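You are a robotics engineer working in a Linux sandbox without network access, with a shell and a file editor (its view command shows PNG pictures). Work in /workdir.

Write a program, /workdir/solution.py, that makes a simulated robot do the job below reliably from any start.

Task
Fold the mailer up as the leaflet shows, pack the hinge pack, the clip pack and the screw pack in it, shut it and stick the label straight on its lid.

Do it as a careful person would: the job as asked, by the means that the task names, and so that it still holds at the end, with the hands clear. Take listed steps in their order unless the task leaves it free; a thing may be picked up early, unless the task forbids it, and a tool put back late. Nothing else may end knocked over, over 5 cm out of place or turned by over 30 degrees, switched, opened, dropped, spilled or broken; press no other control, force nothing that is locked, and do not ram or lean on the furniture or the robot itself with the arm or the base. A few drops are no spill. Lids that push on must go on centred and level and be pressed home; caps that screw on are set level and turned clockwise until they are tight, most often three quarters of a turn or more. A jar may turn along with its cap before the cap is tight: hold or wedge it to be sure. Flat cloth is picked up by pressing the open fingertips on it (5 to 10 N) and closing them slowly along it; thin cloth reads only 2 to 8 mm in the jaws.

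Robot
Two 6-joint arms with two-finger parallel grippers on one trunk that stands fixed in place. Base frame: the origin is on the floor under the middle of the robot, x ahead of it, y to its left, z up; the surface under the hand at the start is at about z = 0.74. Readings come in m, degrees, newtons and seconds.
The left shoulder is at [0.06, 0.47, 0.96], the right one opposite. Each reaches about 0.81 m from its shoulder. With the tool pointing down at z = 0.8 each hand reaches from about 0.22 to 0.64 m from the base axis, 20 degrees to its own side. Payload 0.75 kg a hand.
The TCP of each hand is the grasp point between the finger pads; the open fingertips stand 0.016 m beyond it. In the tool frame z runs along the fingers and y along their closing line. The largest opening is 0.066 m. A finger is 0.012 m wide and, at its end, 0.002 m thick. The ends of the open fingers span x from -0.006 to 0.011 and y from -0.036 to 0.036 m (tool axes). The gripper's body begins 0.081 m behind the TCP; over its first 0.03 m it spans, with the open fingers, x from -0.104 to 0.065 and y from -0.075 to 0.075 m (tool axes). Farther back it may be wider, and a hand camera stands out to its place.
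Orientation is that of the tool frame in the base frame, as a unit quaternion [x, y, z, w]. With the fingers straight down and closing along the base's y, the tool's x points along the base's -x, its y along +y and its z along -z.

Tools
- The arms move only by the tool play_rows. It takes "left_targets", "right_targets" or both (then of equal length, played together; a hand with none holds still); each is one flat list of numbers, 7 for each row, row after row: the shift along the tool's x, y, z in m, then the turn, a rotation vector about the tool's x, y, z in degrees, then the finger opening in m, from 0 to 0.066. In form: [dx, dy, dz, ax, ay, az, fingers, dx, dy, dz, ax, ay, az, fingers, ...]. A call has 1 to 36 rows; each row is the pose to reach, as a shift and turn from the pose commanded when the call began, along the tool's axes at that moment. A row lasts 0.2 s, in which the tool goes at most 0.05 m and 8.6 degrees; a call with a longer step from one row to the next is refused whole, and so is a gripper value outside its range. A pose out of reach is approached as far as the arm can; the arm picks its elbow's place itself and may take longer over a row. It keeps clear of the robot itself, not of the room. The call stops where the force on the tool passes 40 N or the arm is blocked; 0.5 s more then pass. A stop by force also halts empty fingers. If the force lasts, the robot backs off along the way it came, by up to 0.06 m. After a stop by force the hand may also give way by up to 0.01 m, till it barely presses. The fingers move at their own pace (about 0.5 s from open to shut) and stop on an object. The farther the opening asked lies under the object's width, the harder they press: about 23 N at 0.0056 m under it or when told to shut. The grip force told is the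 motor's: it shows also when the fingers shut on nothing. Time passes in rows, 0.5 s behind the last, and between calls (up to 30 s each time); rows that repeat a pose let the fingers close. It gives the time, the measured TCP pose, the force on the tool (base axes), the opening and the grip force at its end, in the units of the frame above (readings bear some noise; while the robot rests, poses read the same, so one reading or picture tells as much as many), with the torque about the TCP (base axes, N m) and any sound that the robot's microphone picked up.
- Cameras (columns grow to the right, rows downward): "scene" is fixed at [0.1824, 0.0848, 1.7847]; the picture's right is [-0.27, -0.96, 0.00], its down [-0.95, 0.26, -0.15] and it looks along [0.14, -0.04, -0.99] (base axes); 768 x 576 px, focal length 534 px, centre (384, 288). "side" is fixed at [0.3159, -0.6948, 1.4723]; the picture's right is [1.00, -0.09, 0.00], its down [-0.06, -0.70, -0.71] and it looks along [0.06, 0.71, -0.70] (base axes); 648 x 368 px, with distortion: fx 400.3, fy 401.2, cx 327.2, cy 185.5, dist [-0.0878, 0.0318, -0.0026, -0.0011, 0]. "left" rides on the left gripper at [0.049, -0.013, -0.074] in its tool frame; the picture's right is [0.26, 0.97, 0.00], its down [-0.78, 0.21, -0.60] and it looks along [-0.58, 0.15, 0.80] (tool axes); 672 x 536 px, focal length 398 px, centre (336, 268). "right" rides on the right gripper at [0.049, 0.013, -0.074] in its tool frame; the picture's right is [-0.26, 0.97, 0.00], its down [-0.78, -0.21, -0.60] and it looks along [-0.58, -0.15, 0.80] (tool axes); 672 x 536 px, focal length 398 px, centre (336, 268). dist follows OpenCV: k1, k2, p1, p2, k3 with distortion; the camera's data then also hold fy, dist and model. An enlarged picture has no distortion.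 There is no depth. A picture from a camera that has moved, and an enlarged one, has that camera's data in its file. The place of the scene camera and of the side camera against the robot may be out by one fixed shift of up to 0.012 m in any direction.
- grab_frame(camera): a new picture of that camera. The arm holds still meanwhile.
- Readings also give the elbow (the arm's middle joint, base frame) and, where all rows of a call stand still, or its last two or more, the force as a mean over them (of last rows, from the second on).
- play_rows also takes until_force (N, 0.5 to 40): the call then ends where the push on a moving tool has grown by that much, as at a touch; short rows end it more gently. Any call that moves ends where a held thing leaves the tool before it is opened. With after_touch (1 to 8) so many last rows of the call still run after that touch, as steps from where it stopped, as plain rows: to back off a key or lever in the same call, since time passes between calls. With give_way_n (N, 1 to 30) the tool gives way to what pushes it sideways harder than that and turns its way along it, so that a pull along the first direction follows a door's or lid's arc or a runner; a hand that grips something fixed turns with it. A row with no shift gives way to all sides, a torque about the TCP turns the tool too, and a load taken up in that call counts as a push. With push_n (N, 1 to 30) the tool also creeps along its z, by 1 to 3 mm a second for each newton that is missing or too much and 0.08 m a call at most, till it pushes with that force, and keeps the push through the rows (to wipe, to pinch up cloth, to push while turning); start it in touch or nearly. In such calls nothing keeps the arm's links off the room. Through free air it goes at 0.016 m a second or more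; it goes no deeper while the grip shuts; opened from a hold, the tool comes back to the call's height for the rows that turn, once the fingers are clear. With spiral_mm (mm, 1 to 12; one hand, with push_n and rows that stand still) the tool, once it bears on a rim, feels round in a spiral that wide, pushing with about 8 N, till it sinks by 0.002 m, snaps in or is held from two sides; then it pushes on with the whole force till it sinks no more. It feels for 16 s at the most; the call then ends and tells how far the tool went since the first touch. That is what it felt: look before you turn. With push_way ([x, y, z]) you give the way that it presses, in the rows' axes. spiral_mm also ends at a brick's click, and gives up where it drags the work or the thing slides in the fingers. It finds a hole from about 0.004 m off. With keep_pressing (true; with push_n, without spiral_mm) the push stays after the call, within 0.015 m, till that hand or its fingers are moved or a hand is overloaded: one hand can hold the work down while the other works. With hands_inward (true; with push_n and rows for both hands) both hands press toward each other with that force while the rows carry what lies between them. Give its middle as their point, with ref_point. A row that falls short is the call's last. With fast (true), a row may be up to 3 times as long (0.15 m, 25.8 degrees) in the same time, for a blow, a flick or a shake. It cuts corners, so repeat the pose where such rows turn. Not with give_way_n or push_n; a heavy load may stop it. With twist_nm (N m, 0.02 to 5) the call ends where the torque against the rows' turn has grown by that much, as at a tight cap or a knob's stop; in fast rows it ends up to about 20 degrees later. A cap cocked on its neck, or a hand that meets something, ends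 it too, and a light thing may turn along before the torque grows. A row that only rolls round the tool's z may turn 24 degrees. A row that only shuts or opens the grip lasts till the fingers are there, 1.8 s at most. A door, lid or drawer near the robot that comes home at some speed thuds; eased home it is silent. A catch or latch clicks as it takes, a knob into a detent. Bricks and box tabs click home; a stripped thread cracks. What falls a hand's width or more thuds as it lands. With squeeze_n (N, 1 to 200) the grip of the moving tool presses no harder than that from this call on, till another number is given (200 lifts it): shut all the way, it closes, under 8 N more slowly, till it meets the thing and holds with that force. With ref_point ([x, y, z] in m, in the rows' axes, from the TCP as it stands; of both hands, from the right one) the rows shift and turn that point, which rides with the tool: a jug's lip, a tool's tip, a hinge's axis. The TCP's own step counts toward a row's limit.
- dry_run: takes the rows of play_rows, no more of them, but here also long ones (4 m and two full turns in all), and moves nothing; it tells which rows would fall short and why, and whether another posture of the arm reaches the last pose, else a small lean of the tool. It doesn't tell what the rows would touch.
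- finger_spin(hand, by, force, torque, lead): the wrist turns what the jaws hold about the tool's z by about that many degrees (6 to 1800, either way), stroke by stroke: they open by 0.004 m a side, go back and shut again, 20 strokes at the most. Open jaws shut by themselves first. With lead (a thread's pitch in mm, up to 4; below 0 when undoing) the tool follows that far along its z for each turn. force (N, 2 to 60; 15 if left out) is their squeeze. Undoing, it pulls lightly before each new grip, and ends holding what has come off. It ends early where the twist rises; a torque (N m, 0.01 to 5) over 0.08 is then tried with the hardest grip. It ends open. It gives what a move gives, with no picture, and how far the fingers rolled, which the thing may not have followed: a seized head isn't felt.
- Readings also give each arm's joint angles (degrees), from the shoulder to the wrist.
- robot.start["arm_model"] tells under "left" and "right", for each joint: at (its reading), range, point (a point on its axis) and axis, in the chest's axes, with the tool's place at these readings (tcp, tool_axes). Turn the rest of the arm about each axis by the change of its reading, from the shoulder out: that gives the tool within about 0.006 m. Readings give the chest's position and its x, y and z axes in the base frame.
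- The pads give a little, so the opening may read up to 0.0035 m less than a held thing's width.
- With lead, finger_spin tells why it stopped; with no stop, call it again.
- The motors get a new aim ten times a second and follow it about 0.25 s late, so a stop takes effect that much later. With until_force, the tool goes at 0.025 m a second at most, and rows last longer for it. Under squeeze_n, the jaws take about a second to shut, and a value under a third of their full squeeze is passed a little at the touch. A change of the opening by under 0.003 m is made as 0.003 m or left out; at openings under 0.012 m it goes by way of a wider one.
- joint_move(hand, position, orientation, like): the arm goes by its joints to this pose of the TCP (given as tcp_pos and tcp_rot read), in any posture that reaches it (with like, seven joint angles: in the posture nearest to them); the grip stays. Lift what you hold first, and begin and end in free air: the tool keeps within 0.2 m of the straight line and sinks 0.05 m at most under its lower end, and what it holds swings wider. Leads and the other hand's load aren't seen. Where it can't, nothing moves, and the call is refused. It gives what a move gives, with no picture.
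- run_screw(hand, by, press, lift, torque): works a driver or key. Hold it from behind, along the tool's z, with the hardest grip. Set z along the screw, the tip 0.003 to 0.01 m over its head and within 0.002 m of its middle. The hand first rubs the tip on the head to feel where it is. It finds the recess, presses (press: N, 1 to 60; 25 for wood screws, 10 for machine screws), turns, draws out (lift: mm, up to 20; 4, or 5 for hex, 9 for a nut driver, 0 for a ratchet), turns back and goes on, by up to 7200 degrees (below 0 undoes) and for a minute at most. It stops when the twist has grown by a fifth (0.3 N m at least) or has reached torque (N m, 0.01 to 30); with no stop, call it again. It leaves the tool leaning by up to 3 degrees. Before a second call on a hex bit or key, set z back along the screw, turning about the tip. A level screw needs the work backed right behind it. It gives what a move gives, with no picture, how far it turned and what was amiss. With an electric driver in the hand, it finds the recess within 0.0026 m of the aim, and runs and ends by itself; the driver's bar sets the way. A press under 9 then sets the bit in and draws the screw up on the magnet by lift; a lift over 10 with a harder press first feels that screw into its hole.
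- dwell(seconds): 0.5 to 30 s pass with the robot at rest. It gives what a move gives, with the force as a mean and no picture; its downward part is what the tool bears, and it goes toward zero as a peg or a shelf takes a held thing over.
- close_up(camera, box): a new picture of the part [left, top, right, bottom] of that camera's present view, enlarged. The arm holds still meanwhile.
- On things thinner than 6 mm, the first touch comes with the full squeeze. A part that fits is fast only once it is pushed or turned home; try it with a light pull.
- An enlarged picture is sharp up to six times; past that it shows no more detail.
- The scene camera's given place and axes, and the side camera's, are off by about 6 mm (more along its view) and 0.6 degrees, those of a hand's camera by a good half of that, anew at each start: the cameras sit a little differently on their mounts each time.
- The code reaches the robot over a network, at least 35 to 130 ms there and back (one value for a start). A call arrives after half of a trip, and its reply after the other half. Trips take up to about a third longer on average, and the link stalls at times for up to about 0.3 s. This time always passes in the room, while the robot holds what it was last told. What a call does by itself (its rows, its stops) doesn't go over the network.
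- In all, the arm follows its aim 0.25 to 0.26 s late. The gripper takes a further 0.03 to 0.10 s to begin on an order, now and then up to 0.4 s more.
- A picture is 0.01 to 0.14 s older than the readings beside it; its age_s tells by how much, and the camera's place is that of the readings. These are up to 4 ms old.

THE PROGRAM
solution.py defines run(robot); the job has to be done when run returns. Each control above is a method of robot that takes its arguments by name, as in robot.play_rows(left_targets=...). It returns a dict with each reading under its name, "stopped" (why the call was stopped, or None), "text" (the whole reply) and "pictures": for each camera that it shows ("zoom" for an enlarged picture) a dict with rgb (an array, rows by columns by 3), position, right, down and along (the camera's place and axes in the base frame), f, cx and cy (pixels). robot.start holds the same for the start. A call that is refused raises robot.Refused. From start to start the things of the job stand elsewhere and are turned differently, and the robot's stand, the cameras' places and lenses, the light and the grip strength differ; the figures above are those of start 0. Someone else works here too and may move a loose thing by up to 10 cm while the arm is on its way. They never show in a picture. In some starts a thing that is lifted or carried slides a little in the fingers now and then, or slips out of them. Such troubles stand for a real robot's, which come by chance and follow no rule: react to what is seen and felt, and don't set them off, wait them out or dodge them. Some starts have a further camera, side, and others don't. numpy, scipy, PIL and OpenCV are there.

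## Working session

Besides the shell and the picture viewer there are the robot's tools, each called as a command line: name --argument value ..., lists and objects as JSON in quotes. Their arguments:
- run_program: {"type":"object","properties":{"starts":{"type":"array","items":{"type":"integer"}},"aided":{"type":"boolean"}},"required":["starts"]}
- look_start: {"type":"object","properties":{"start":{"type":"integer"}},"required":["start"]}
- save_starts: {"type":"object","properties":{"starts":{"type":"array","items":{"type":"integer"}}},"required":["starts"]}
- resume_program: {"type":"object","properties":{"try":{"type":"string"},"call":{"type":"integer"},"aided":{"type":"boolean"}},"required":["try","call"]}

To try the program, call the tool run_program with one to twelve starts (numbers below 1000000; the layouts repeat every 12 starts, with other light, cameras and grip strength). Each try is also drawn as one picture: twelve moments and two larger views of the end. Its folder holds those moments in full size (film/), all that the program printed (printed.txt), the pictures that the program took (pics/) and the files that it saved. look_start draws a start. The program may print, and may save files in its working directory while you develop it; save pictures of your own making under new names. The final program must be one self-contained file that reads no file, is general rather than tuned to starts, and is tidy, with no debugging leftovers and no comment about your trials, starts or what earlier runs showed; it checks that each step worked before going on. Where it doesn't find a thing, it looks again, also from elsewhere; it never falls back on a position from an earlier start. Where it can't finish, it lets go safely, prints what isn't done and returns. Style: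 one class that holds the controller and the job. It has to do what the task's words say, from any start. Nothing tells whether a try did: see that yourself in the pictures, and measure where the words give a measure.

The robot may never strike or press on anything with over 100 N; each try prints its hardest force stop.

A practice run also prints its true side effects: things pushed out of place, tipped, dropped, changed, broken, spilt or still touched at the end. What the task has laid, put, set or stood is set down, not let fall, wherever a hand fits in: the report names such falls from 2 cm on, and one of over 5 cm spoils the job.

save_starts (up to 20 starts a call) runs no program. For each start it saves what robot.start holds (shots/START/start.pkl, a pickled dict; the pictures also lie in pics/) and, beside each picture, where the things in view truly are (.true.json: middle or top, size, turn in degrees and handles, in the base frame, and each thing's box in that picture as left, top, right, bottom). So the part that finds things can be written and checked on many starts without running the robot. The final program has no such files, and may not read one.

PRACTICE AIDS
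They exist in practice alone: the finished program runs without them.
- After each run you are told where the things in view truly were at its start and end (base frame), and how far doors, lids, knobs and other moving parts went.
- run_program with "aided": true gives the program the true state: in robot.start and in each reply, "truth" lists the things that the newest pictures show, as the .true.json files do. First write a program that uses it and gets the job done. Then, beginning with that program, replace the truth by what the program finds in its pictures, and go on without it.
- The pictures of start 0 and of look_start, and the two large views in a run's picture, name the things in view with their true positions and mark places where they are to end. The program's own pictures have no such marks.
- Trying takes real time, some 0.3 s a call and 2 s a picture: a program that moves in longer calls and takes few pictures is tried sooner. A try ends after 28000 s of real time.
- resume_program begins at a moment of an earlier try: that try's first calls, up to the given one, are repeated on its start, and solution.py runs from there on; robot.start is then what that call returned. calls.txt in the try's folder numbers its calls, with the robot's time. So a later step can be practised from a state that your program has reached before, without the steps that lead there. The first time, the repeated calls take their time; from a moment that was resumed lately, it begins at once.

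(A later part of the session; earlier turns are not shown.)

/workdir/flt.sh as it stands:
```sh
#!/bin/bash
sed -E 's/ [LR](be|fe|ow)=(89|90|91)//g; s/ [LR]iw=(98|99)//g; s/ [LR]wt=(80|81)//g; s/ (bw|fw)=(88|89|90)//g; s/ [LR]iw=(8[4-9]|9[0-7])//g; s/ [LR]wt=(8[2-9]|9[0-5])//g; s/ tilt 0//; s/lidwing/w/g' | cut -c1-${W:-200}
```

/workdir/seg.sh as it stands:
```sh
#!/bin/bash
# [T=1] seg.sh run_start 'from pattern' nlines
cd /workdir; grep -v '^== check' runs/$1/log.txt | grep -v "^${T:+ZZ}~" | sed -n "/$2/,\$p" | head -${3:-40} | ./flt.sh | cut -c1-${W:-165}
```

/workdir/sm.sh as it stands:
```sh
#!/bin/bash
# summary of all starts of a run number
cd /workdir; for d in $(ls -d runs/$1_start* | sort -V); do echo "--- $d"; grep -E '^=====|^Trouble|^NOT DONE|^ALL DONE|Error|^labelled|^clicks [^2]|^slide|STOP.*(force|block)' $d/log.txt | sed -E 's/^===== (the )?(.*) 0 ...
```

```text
truly, at the start (base frame, m): mailer middle [0.362, 0.045, 0.741], turned -106.0 degrees; hinge pack middle [0.403, 0.446, 0.748], turned 23.0 degrees; mailer inside top [0.365, 0.044, 0.743], turned -106.0 degrees; clip pack middle [0.505, 0.281, 0.748], turned -174.0 degrees; screw pack middle [0.555, 0.214, 0.748], turned 92.0 degrees; label middle [0.396, -0.329, 0.815], turned -90.0 degrees; mailer right outer wall middle [0.328, -0.076, 0.741], turned to -0.0 degrees (shut 90.0, open 0.0); mailer right wall top middle [0.32, -0.106, 0.741], turned to 0.0 degrees (shut 90.0, open 0.0); mailer right back ear middle [0.407, -0.09, 0.741], turned to 0.0 degrees (shut 90.0, open 0.0); mailer right inner wall middle [0.311, -0.135, 0.741], turned to 0.0 degrees (shut 90.0, open 0.0); mailer right front ear middle [0.253, -0.047, 0.741], turned to -0.0 degrees (shut 90.0, open 0.0); mailer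 left inner wall middle [0.412, 0.226, 0.741], turned to 0.0 degrees (shut 90.0, open 0.0); mailer back wall middle [0.44, 0.024, 0.741], turned to -0.0 degrees (shut 90.0, open 0.0); mailer right lid wing middle [0.489, -0.101, 0.741], turned to 0.0 degrees (shut 90.0, open 0.0); mailer left wall top middle [0.404, 0.197, 0.741], turned to 0.0 degrees (shut 90.0, open 0.0); mailer front wall middle [0.283, 0.067, 0.741], turned to 0.0 degrees (shut 90.0, open 0.0)
truly, at the end (base frame, m): mailer middle [0.381, 0.042, 0.741], turned -87.0 degrees; hinge pack middle [0.388, -0.004, 0.751], turned -177.0 degrees; mailer inside top [0.385, 0.042, 0.743], turned -87.0 degrees; clip pack middle [0.384, 0.094, 0.751], turned -180.0 degrees; screw pack middle [0.387, 0.046, 0.751], turned 3.0 degrees; label middle [0.384, 0.018, 0.796], turned -87.0 degrees; label feeder middle [0.436, -0.329, 0.777], turned -90.0 degrees; mailer left wall top middle [0.377, 0.137, 0.796], turned to 93.4 degrees (shut 90.0, open 0.0); mailer left front ear middle [0.347, 0.135, 0.768], turned to 89.5 degrees (shut 90.0, open 0.0); mailer left outer wall middle [0.377, 0.14, 0.769], turned to 89.5 degrees (shut 90.0, open 0.0); mailer left inner wall middle [0.377, 0.133, 0.769], turned to 85.9 degrees (shut 90.0, open 0.0); mailer left lid wing middle [0.378, 0.126, 0.774], turned to 96.7 degrees (shut 90.0, open 0.0); mailer left back ear middle [0.407, 0.138, 0.767], turned to 89.5 degrees (shut 90.0, open 0.0); mailer right wall top middle [0.386, -0.053, 0.796], turned to 94.0 degrees (shut 90.0, open 0.0); mailer right front ear middle [0.355, -0.055, 0.768], turned to 89.5 degrees (shut 90.0, open 0.0); mailer right outer wall middle [0.386, -0.057, 0.769], turned to 89.5 degrees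 (shut 90.0, open 0.0)
truly, parts that move: mailer right outer wall turns from 90 (shut) to 0 (open) degrees: -0 at the start, -0 to 90.4 on the way, 89.5 at the end; mailer right wall top turns from 90 (shut) to 0 (open) degrees: 0 at the start, -1.5 to 99.1 on the way, 94 at the end; mailer right back ear turns from 90 (shut) to 0 (open) degrees: 0 at the start, -27.9 to 145.5 on the way, 89.5 at the end; mailer right inner wall turns from 90 (shut) to 0 (open) degrees: 0 at the start, 0 to 108.8 on the way, 85.3 at the end; mailer right front ear turns from 90 (shut) to 0 (open) degrees: -0 at the start, -33.6 to 160.7 on the way, 89.5 at the end; mailer left inner wall turns from 90 (shut) to 0 (open) degrees: 0 at the start, 0 to 109.1 on the way, 85.9 at the end; mailer back wall turns from 90 (shut) to 0 (open) degrees: -0 at the start, -0 to 142 on the way, 91.1 at the end; mailer right lid wing turns from 90 (shut) to 0 (open) degrees: 0 at the start, 0 to 169.8 on the way, 97.1 at the end

start 189: the program ran to its end; ended at 1349 s after 790 calls; force stops 1, the hardest at 40 N; side effects: none; picture: runs/137_start189/film.png
truly, at the start (base frame, m): mailer middle [0.315, -0.093, 0.741], turned -113.0 degrees; hinge pack middle [0.574, 0.249, 0.748], turned 100.0 degrees; mailer inside top [0.319, -0.094, 0.743], turned -113.0 degrees; clip pack middle [0.352, 0.274, 0.748], turned 154.0 degrees; screw pack middle [0.239, 0.28, 0.748], turned -44.0 degrees; label middle [0.536, -0.411, 0.815], turned -113.0 degrees; mailer back wall middle [0.39, -0.125, 0.741], turned to -0.0 degrees (shut 90.0, open 0.0); mailer front wall middle [0.241, -0.061, 0.741], turned to 0.0 degrees (shut 90.0, open 0.0); mailer left inner wall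 middle [0.389, 0.079, 0.741], turned to 0.0 degrees (shut 90.0, open 0.0); mailer right outer wall middle [0.266, -0.209, 0.741], turned to -0.0 degrees (shut 90.0, open 0.0); mailer right back ear middle [0.342, -0.233, 0.741], turned to 0.0 degrees (shut 90.0, open 0.0); mailer left outer wall middle [0.365, 0.023, 0.741], turned to -0.0 degrees (shut 90.0, open 0.0); mailer left back ear middle [0.436, -0.015, 0.741], turned to 0.0 degrees (shut 90.0, open 0.0); mailer lid middle [0.464, -0.156, 0.741], turned to -0.0 degrees (shut 90.0, open 0.0); mailer left wall top middle [0.377, 0.052, 0.741], turned to 0.0 degrees (shut 90.0, open 0.0); mailer right front ear middle [0.195, -0.17, 0.741], turned to -0.0 degrees (shut 90.0, open 0.0)
truly, at the end (base frame, m): mailer middle [0.391, 0.041, 0.741], turned -90.0 degrees; hinge pack middle [0.397, -0.007, 0.751], turned -1.0 degrees; mailer inside top [0.395, 0.041, 0.743], turned -90.0 degrees; clip pack middle [0.397, 0.092, 0.751], turned -1.0 degrees; screw pack middle [0.397, 0.044, 0.751], turned -180.0 degrees; label middle [0.391, 0.021, 0.796], turned -90.0 degrees; mailer left wall top middle [0.391, 0.136, 0.796], turned to 94.7 degrees (shut 90.0, open 0.0); mailer left front ear middle [0.36, 0.136, 0.768], turned to 89.5 degrees (shut 90.0, open 0.0); mailer left outer wall middle [0.391, 0.14, 0.769], turned to 89.5 degrees (shut 90.0, open 0.0); mailer left inner wall middle [0.391, 0.133, 0.769], turned to 84.6 degrees (shut 90.0, open 0.0); mailer left lid wing middle [0.392, 0.127, 0.774], turned to 92.9 degrees (shut 90.0, open 0.0); label feeder middle [0.573, -0.427, 0.777], turned -113.0 degrees; mailer left back ear middle [0.421, 0.136, 0.767], turned to 89.5 degrees (shut 90.0, open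 0.0); mailer right wall top middle [0.391, -0.054, 0.796], turned to 93.1 degrees (shut 90.0, open 0.0); mailer lid middle [0.391, 0.041, 0.794], turned to 91.4 degrees (shut 90.0, open 0.0); mailer front wall middle [0.336, 0.041, 0.769], turned to 89.3 degrees (shut 90.0, open 0.0)
truly, parts that move: mailer back wall turns from 90 (shut) to 0 (open) degrees: -0 at the start, -0.1 to 143.2 on the way, 91.1 at the end; mailer front wall turns from 90 (shut) to 0 (open) degrees: 0 at the start, 0 to 156.1 on the way, 89.3 at the end; mailer left inner wall turns from 90 (shut) to 0 (open) degrees: 0 at the start, 0 to 109.5 on the way, 84.6 at the end; mailer right outer wall turns from 90 (shut) to 0 (open) degrees: -0 at the start, -0.1 to 90.7 on the way, 89.5 at the end; mailer right back ear turns from 90 (shut) to 0 (open) degrees: 0 at the start, -39.1 to 161.4 on the way, 89.5 at the end; mailer left outer wall turns from 90 (shut) to 0 (open) degrees: -0 at the start, -0 to 93.2 on the way, 89.5 at the end; mailer left back ear turns from 90 (shut) to 0 (open) degrees: 0 at the start, -39.1 to 145.1 on the way, 89.5 at the end; mailer lid turns from 90 (shut) to 0 (open) degrees: -0 at the start, -4.5 to 91.4 on the way, 91.4 at the end

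start 190: the program ran to its end; ended at 901 s after 533 calls; force stops 2, the hardest at 40 N; side effects: none; picture: runs/137_start190/film.png
truly, at the start (base frame, m): mailer middle [0.409, -0.11, 0.741], turned 58.0 degrees; hinge pack middle [0.45, 0.251, 0.748], turned -151.0 degrees; mailer inside top [0.406, -0.108, 0.743], turned 58.0 degrees; clip pack middle [0.342, 0.339, 0.748], turned -58.0 degrees; screw pack middle [0.627, 0.353, 0.748], turned -71.0 degrees; label middle [0.432, -0.352, 0.815], turned -99.0 degrees; mailer right lid wing middle [0.327, 0.066, 0.741], turned to 0.0 degrees (shut 90.0, open 0.0); mailer left back ear middle [0.278, -0.169, 0.741], turned to 0.0 degrees (shut 90.0, open 0.0); mailer right back ear middle [0.403, 0.033, 0.741], turned to 0.0 degrees (shut 90.0, open 0.0); mailer back wall middle [0.339, -0.067, 0.741], turned to -0.0 degrees (shut 90.0, open 0.0); mailer left outer wall middle [0.343, -0.217, 0.741], turned to -0.0 degrees (shut 90.0, open 0.0); mailer left wall top middle [0.326, -0.243, 0.741], turned to 0.0 degrees (shut 90.0, open 0.0); mailer left lid wing middle [0.215, -0.116, 0.741], turned to 0.0 degrees (shut 90.0, open 0.0); mailer lid middle [0.272, -0.025, 0.741], turned to -0.0 degrees (shut 90.0, open 0.0); mailer tuck flap middle [0.207, 0.015, 0.741], turned to -0.0 degrees (shut 90.0, open 0.0); mailer left inner wall middle [0.311, -0.269, 0.741], turned to 0.0 degrees (shut 90.0, open 0.0)
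truly, at the end (base frame, m): mailer middle [0.393, -0.019, 0.741], turned -85.0 degrees; hinge pack middle [0.507, 0.293, 0.748], turned -151.0 degrees; mailer inside top [0.397, -0.019, 0.743], turned -85.0 degrees; clip pack middle [0.342, 0.339, 0.748], turned -58.0 degrees; screw pack middle [0.627, 0.353, 0.748], turned -71.0 degrees; label middle [0.432, -0.352, 0.815], turned -99.0 degrees; label feeder middle [0.472, -0.358, 0.777], turned -99.0 degrees; mailer right inner wall middle [0.409, -0.205, 0.742], turned to 0.5 degrees (shut 90.0, open 0.0); mailer right front ear middle [0.337, -0.139, 0.768], turned to -30.3 degrees (shut 90.0, open 0.0); mailer right wall top middle [0.406, -0.175, 0.742], turned to -0.5 degrees (shut 90.0, open 0.0); mailer right lid wing middle [0.462, -0.12, 0.85], turned to 0.1 degrees (shut 90.0, open 0.0); mailer left wall top middle [0.381, 0.116, 0.786], turned to 42.3 degrees (shut 90.0, open 0.0); mailer left lid wing middle [0.442, 0.093, 0.85], turned to 6.3 degrees (shut 90.0, open 0.0); mailer left inner wall middle [0.383, 0.091, 0.8], turned to 65.9 degrees (shut 90.0, open 0.0); mailer right outer wall middle [0.403, -0.145, 0.742], turned to 0.2 degrees (shut 90.0, open 0.0); mailer right back ear middle [0.463, -0.131, 0.767], turned to -11.4 degrees (shut 90.0, open 0.0)
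truly, parts that move: mailer right lid wing turns from 90 (shut) to 0 (open) degrees: 0 at the start, 0 to 0.1 on the way, 0.1 at the end; mailer left back ear turns from 90 (shut) to 0 (open) degrees: 0 at the start, -25.8 to 141.5 on the way, 83.8 at the end; mailer right back ear turns from 90 (shut) to 0 (open) degrees: 0 at the start, -25.8 to 0.1 on the way, -11.4 at the end; mailer back wall turns from 90 (shut) to 0 (open) degrees: -0 at the start, -0 to 147 on the way, 87.2 at the end; mailer left outer wall turns from 90 (shut) to 0 (open) degrees: -0 at the start, -0 to 93.6 on the way, 47.5 at the end; mailer left wall top turns from 90 (shut) to 0 (open) degrees: 0 at the start, -1.4 to 78.3 on the way, 42.3 at the end; mailer left lid wing turns from 90 (shut) to 0 (open) degrees: 0 at the start, -0.7 to 30 on the way, 6.3 at the end; mailer lid turns from 90 (shut) to 0 (open) degrees: -0 at the start, -0.2 to 8.1 on the way, 0.4 at the end
```

```bash
cd /workdir; ./sm.sh 137 | sed -E 's/walls; left end; right end;/tray;/; s/hinge pack; clip pack; screw pack;/packs;/; s/tuck flap; left wing; right wing; shutting the lid;/shut;/; s/pressing the label down;//' | paste - - | cut -c13-420; grep -c "clear wing" runs/137_*/log.txt | cut -d_ -f2 | tr '\n' ' ' | sed 's,/log.txt,,g'; grep -h "backEL" runs/137_*/log.txt | sed -E 's/.*front=/f=/' | tr '\n' ';'
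```

```text
_start179	slide clip pack [314.26 276.52 756.73] [320.   330.   756.73] slide hinge pack [409.23 230.51 756.73] [440.   330.   756.73] walls; **back wall 1@288; left end; right end; packs; shut; label; labelled (array([20.75, -1.43, 56.82]), np.float64(-0.3088381111377885)) 1.0  ALL DONE 
_start180	slide screw pack [396.58 308.   756.6 ] [400.  330.  756.6] tray; packs; shut; label; labelled (array([21.94,  2.96, 56.55]), np.float64(-0.05337646673689278)) 1.0  ALL DONE 
_start181	slide screw pack [446.84 281.23 756.9 ] [480.  290.  756.9] walls; **back wall 1@286; left end; right end; packs; shut; label; labelled (array([21.22,  0.37, 56.45]), np.float64(0.16724639784587225)) 1.0  ALL DONE 
_start182	slide screw pack [388.52 270.26 756.48] [380.   350.   756.48] tray; packs; shut; label; labelled (array([20.37,  3.03, 56.64]), np.float64(-0.23885831760503606)) 1.0  ALL DONE 
_start183	tray; packs; shut; label; labelled (array([23.05,  0.59, 56.4 ]), np.float64(-0.4059114200396152)) 1.0  ALL DONE 
_start184	slide hinge pack [327.41 293.18 756.51] [300.   310.   756.51] slide clip pack [441.69 276.19 756.51] [420.   350.   756.51] tray; packs; shut; label; labelled (array([19.14, -1.17, 56.32]), np.float64(-1.1531893639817383)) 1.0  ALL DONE 
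_start185	slide clip pack [486.64 264.89 756.49] [380.   350.   756.49] Trouble with making room: a hand finds nothing to press on slide clip pack [535.15 198.43 756.49] [560.   290.   756.49] raising the lid; **raising the lid 1@284; front wall; back wall; **back wall 1@372; left end; right end; packs; shut; label; labelled (array([21.87, -0.83, 56.01]), np.float64(0.26783725095947375)) 1.0  ALL DONE 
_start186	slide hinge pack [343.22 304.96 756.56] [340.   330.   756.56] tray; packs; shut; label; labelled (array([22.82, -0.69, 56.58]), np.float64(-0.3272187017226429)) 1.0  ALL DONE 
_start187	slide clip pack [437.42 271.6  756.48] [420.   350.   756.48] tray; packs; tuck flap; left wing; right wing; **right wing 1@569; shutting the lid; label; labelled (array([21.7 , -0.84, 56.87]), np.float64(-0.3797558031213839)) 1.0  ALL DONE 
_start188	slide screw pack [561.29 204.48 756.53] [300.   290.   756.53] tray; hinge pack; clip pack; Trouble with the clip pack: the clip pack is not in the fingers **clip pack 1@567; screw pack; shut; label; labelled (array([21.53,  1.16, 56.08]), np.float64(0.11644255535560433)) 1.0  ALL DONE 
_start189	Trouble with making room: the clip pack has been moved slide hinge pack [569.27 253.99 756.71] [540.   290.   756.71] slide clip pack [435.66 241.58 756.71] [440.   330.   756.71] walls; **back wall 1@319; left end; right end; STOP 516 stopped in row 6 (left hand): the force on the tool passed its limit at 40 N (the readings are from after the stop); the commanded pose is no Trouble with the rig
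_start190	slide hinge pack [445.6  249.43 756.45] [500.   290.   756.45] walls; left end; clicks 0 **left inner wall 1@451; STOP 467 stopped in row 7 (left hand): the force on the tool passed its limit at 40 N (the readings are from after the stop); the commanded pose is no Trouble with the left inner wall: stopped in row 7 (left hand): the force on the tool passed its limit at 40 N (the readings are from
start179:0 start180:0 start181:0 start182:0 start183:0 start184:0 start185:0 start186:0 start187:0 start188:0 start189:0 start190:0 f=80 back=76 frontEL=90 backEL=85 wingL=13;f=81 back=74 frontEL=86 backEL=89 wingL=12;f=82 back=76 frontEL=86 backEL=87 wingL=7;f=77 back=74 frontEL=88 backEL=85 wingL=17;f=79 back=76 frontEL=90 backEL=86 wingL=11;f=84 back=76 frontEL=86 backEL=87 wingL=13;f=81 back=78 frontEL=89 backEL=86 wingL=8;f=82 back=74 frontEL=88 backEL=86 wingL=14;f=82 back=74 frontEL=87 backEL=87 wingL=13;f=79 back=73 frontEL=87 backEL=85 wingL=12;f=83 back=78 frontEL=91 backEL=88 wingL=14;f=81 back=74 frontEL=91 backEL=86 wingL=12;
```

```bash
cd /workdir; T=1 W=130 ./seg.sh 137_start190 '===== the left side wall 0' 200 | sed -E 's/ \| r p.*//' | grep -v "^~ .* r p=" | sed -n '/===== the left inner wall 0/,$p' | grep -v "TEXT" | head -64
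```

```text
===== the left inner wall 0 412 641.4
~ 420 t=657.5 l p=[-71.6  51.9  70.6] e=[-1.6  3.5  1.2] F=[ 0.  -0.8 -0.1] op=0
nudged t=657.5 l p=[-71.6  51.9  70.6] err=[-1.6  3.5  1.2] rot=[ 0.3 -0.2  0.2] op=0.0
~ 421 t=658.9 l p=[-72.2  86.1  60.3] e=[-2.2  0.3 -1.5] F=[0. 0. 0.] op=0
~ 422 t=660.1 l p=[-121.5  113.2   89.3] e=[-3.9  3.2  0.2] F=[0. 0. 0.] op=0
~ 424 t=670.0 l p=[-73.4 -60.6  46. ] e=[ 2.6 -8.6 -1.7] F=[ 0.   0.3 -0. ] op=0
nudged t=670.0 l p=[-73.4 -60.6  46. ] err=[ 2.6 -8.6 -1.7] rot=[-0.4  0.1 -0.8] op=0.0
~ 425 t=671.3 l p=[-75.7 -75.8  43.4] e=[0.3 1.  1.7] F=[0. 0. 0.] op=0
~ 426 t=672.5 l p=[-75.4 -91.6  99.6] e=[ 0.6  0.8 -0.1] F=[0. 0. 0.] op=0
tip [-93.58   0.    82.23]
~ 428 t=685.2 l p=[-82.1 -19.7  50.2] e=[ 1.7 -2.9  1.3] F=[ 2.5  0.  -4. ] op=31
~ 429 t=688.9 l p=[-84.9 -18.3   9.9] e=[ 0.1 -1.3 -1.8] F=[0. 0. 0.] op=27
~ 430 t=689.9 l p=[-88.8 -17.2   9.3] e=[-0.3 -0.2 -2.6] F=[0. 0. 0.] op=20
~ 431 t=690.9 l p=[-91.  -17.4   9.9] e=[-0.  -0.5 -2. ] F=[0. 0. 0.] op=14
STOP 432 stopped in row 2 (left hand): the held thing left the tool; the commanded pose is now the measured one
~ 433 t=693.0 l p=[-92.6 -17.5  10.2] e=[ 0.4 -0.5 -1.6] F=[0. 0. 0.] op=11
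~ 433 t=693.0 l p=[-92.6 -17.5  10.2] e=[ 0.4 -0.5 -1.6] F=[0. 0. 0.] op=11
~ 434 t=694.7 l p=[-93.5 -17.8  10.1] e=[-0.  -0.8 -1.8] F=[0. 0. 0.] op=9
~ 435 t=695.7 l p=[-93.4 -17.8  10. ] e=[-1.4 -0.9 -1.9] F=[0. 0. 0.] op=9
~ 436 t=696.7 l p=[-93.3 -17.8  10. ] e=[-1.3 -0.9 -1.9] F=[0. 0. 0.] op=9
~ 437 t=699.1 l p=[-93.3 -17.8   9.7] e=[-1.3 -0.8 -2.3] F=[  0.   0. -16.] op=9
~ 438 t=701.9 l p=[-92.2 -16.8  79.2] e=[-0.2  0.1 -2.7] F=[0. 0. 0.] op=30
~ 441 t=704.7 l p=[-92.9 -14.6  71.1] e=[ 0.1 -0.6  1.1] F=[0. 0. 0.] op=0
~ 442 t=705.5 l p=[-94.3 -13.4  68.1] e=[-1.3  0.6 -1.9] F=[0. 0. 0.] op=0
~ 443 t=706.4 l p=[-93.4 -15.   69. ] e=[-0.4 -1.  -1. ] F=[0. 0. 0.] op=0
~ 444 t=707.3 l p=[-92.6 -15.6  70.4] e=[ 0.4 -1.6  0.4] F=[0. 0. 0.] op=0
~ 445 t=708.1 l p=[-94.1 -14.   70. ] e=[-1.1 -0.   0. ] F=[0. 0. 0.] op=0
~ 446 t=710.9 l p=[-94.7 -13.2  57.4] e=[-1.7  0.8 -0.6] F=[  0.   0. -15.] op=0
~ 447 t=713.6 l p=[-94.6 -11.  118. ] e=[-1.6  3.  -0. ] F=[0. 0. 0.] op=10
clicks 0
     fit 0.931 [390.2 -15. ] -87.1 front=93 back=84 outerL=47 topL=49 innerL=49
===== the left inner wall 1 451 720.1
~ 458 t=733.1 l p=[-70.7  50.3  71.2] e=[-0.7  1.9  1.8] F=[ 0.  -0.8 -0.1] op=0
nudged t=733.1 l p=[-70.7  50.3  71.2] err=[-0.7  1.9  1.8] rot=[ 0.6 -0.3  0.2] op=0.0
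~ 459 t=734.5 l p=[-70.8  85.6  60.8] e=[-0.8 -0.2 -1. ] F=[0. 0. 0.] op=0
~ 460 t=735.7 l p=[-119.6  114.7   87.7] e=[-1.9  4.7 -1.4] F=[0. 0. 0.] op=0
~ 462 t=746.5 l p=[-73.3 -60.9  46. ] e=[ 2.7 -8.8 -1.7] F=[ 0.   0.3 -0. ] op=0
nudged t=746.5 l p=[-73.3 -60.9  46. ] err=[ 2.7 -8.8 -1.7] rot=[-0.3  0.2 -0.5] op=0.0
~ 463 t=747.9 l p=[-75.7 -77.2  41.7] e=[ 0.3 -0.4  0.1] F=[0. 0. 0.] op=0
~ 464 t=749.1 l p=[-76.2 -94.5  99.4] e=[-0.2 -2.1 -0.2] F=[0. 0. 0.] op=0
tip [-91.51   0.    78.91]
~ 466 t=758.0 l p=[-75.3 -18.6  62. ] e=[ 8.6 -1.8 13.1] F=[ 2.5  0.  -4. ] op=31
STOP 467 stopped in row 7 (left hand): the force on the tool passed its limit at 40 N (the readings are from after the stop); the 
~ 467 t=759.9 l p=[-76.2 -18.2  61. ] e=[0. 0. 0.] F=[0. 0. 0.] op=29
Trouble with the left inner wall: stopped in row 7 (left hand): the force on the tool passed its limit at 40 N (the readings are f
~ 468 t=762.7 l p=[-79.9 -26.3 132.7] e=[ 0.8 -1.6 -2.8] F=[0. 0. 0.] op=39
     fit 0.934 [389.1 -17. ] -85.9 front=93 back=84 outerL=50 topL=47 innerL=42
===== the left inner wall 2 473 769.4
~ 482 t=784.1 l p=[-70.9  52.1  71.3] e=[-0.9  3.6  1.9] F=[ 0.  -0.8 -0.1] op=0
nudged t=784.1 l p=[-70.9  52.1  71.3] err=[-0.9  3.6  1.9] rot=[ 0.4 -0.3  0.2] op=0.0
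~ 483 t=785.5 l p=[-70.9  86.9  61. ] e=[-0.9  1.2 -0.8] F=[0. 0. 0.] op=0
~ 484 t=786.6 l p=[-121.6  115.1   89. ] e=[-3.9  5.1 -0.1] F=[0. 0. 0.] op=0
~ 486 t=797.7 l p=[-73.9 -59.3  45.9] e=[ 2.1 -7.3 -1.8] F=[ 0.   0.3 -0. ] op=0
nudged t=797.7 l p=[-73.9 -59.3  45.9] err=[ 2.1 -7.3 -1.8] rot=[-0.3 -0.  -0.8] op=0.0
~ 487 t=799.1 l p=[-76.5 -76.3  41.4] e=[-0.5  0.6 -0.3] F=[0. 0. 0.] op=0
~ 488 t=800.3 l p=[-75.2 -91.9  99. ] e=[ 0.8  0.5 -0.7] F=[0. 0. 0.] op=0
tip [-93.49   0.    85.1 ]
~ 490 t=813.0 l p=[-74.3 -18.   62.6] e=[ 9.6 -1.2 13.7] F=[ 2.5  0.  -4. ] op=32
STOP 491 stopped in row 7 (left hand): the force on the tool passed its limit at 40 N (the readings are from after the stop); the 
~ 491 t=814.9 l p=[-76.  -17.6  61. ] e=[0. 0. 0.] F=[0. 0. 0.] op=29
Trouble with the left inner wall: stopped in row 7 (left hand): the force on the tool passed its limit at 40 N (the readings are f
~ 492 t=817.7 l p=[-79.4 -25.2 133. ] e=[ 1.1 -1.3 -2.5] F=[0. 0. 0.] op=39
     fit 0.932 [388.6 -19. ] -85.3 front=93 back=84 outerL=50 topL=47 innerL=41
===== the left inner wall 3 497 824.5
```

```bash
cd /workdir && ls && wc -l src/*.py
```

```text
__pycache__
b.sh
dev
flt.sh
lr.sh
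mk.sh
pic.sh
pics
r.sh
runs
seg.sh
shots
sm.sh
solution.py
src
start0
tmp
   361 src/a_head.py
   280 src/b_ctl.py
   223 src/c_cal.py
   178 src/c_see.py
   147 src/d_place.py
   142 src/dev.py
   270 src/e_fold.py
   200 src/f_pack.py
   111 src/g_shut.py
   144 src/h_label.py
    72 src/i_job.py
    16 src/z_run.py
  2144 total
```

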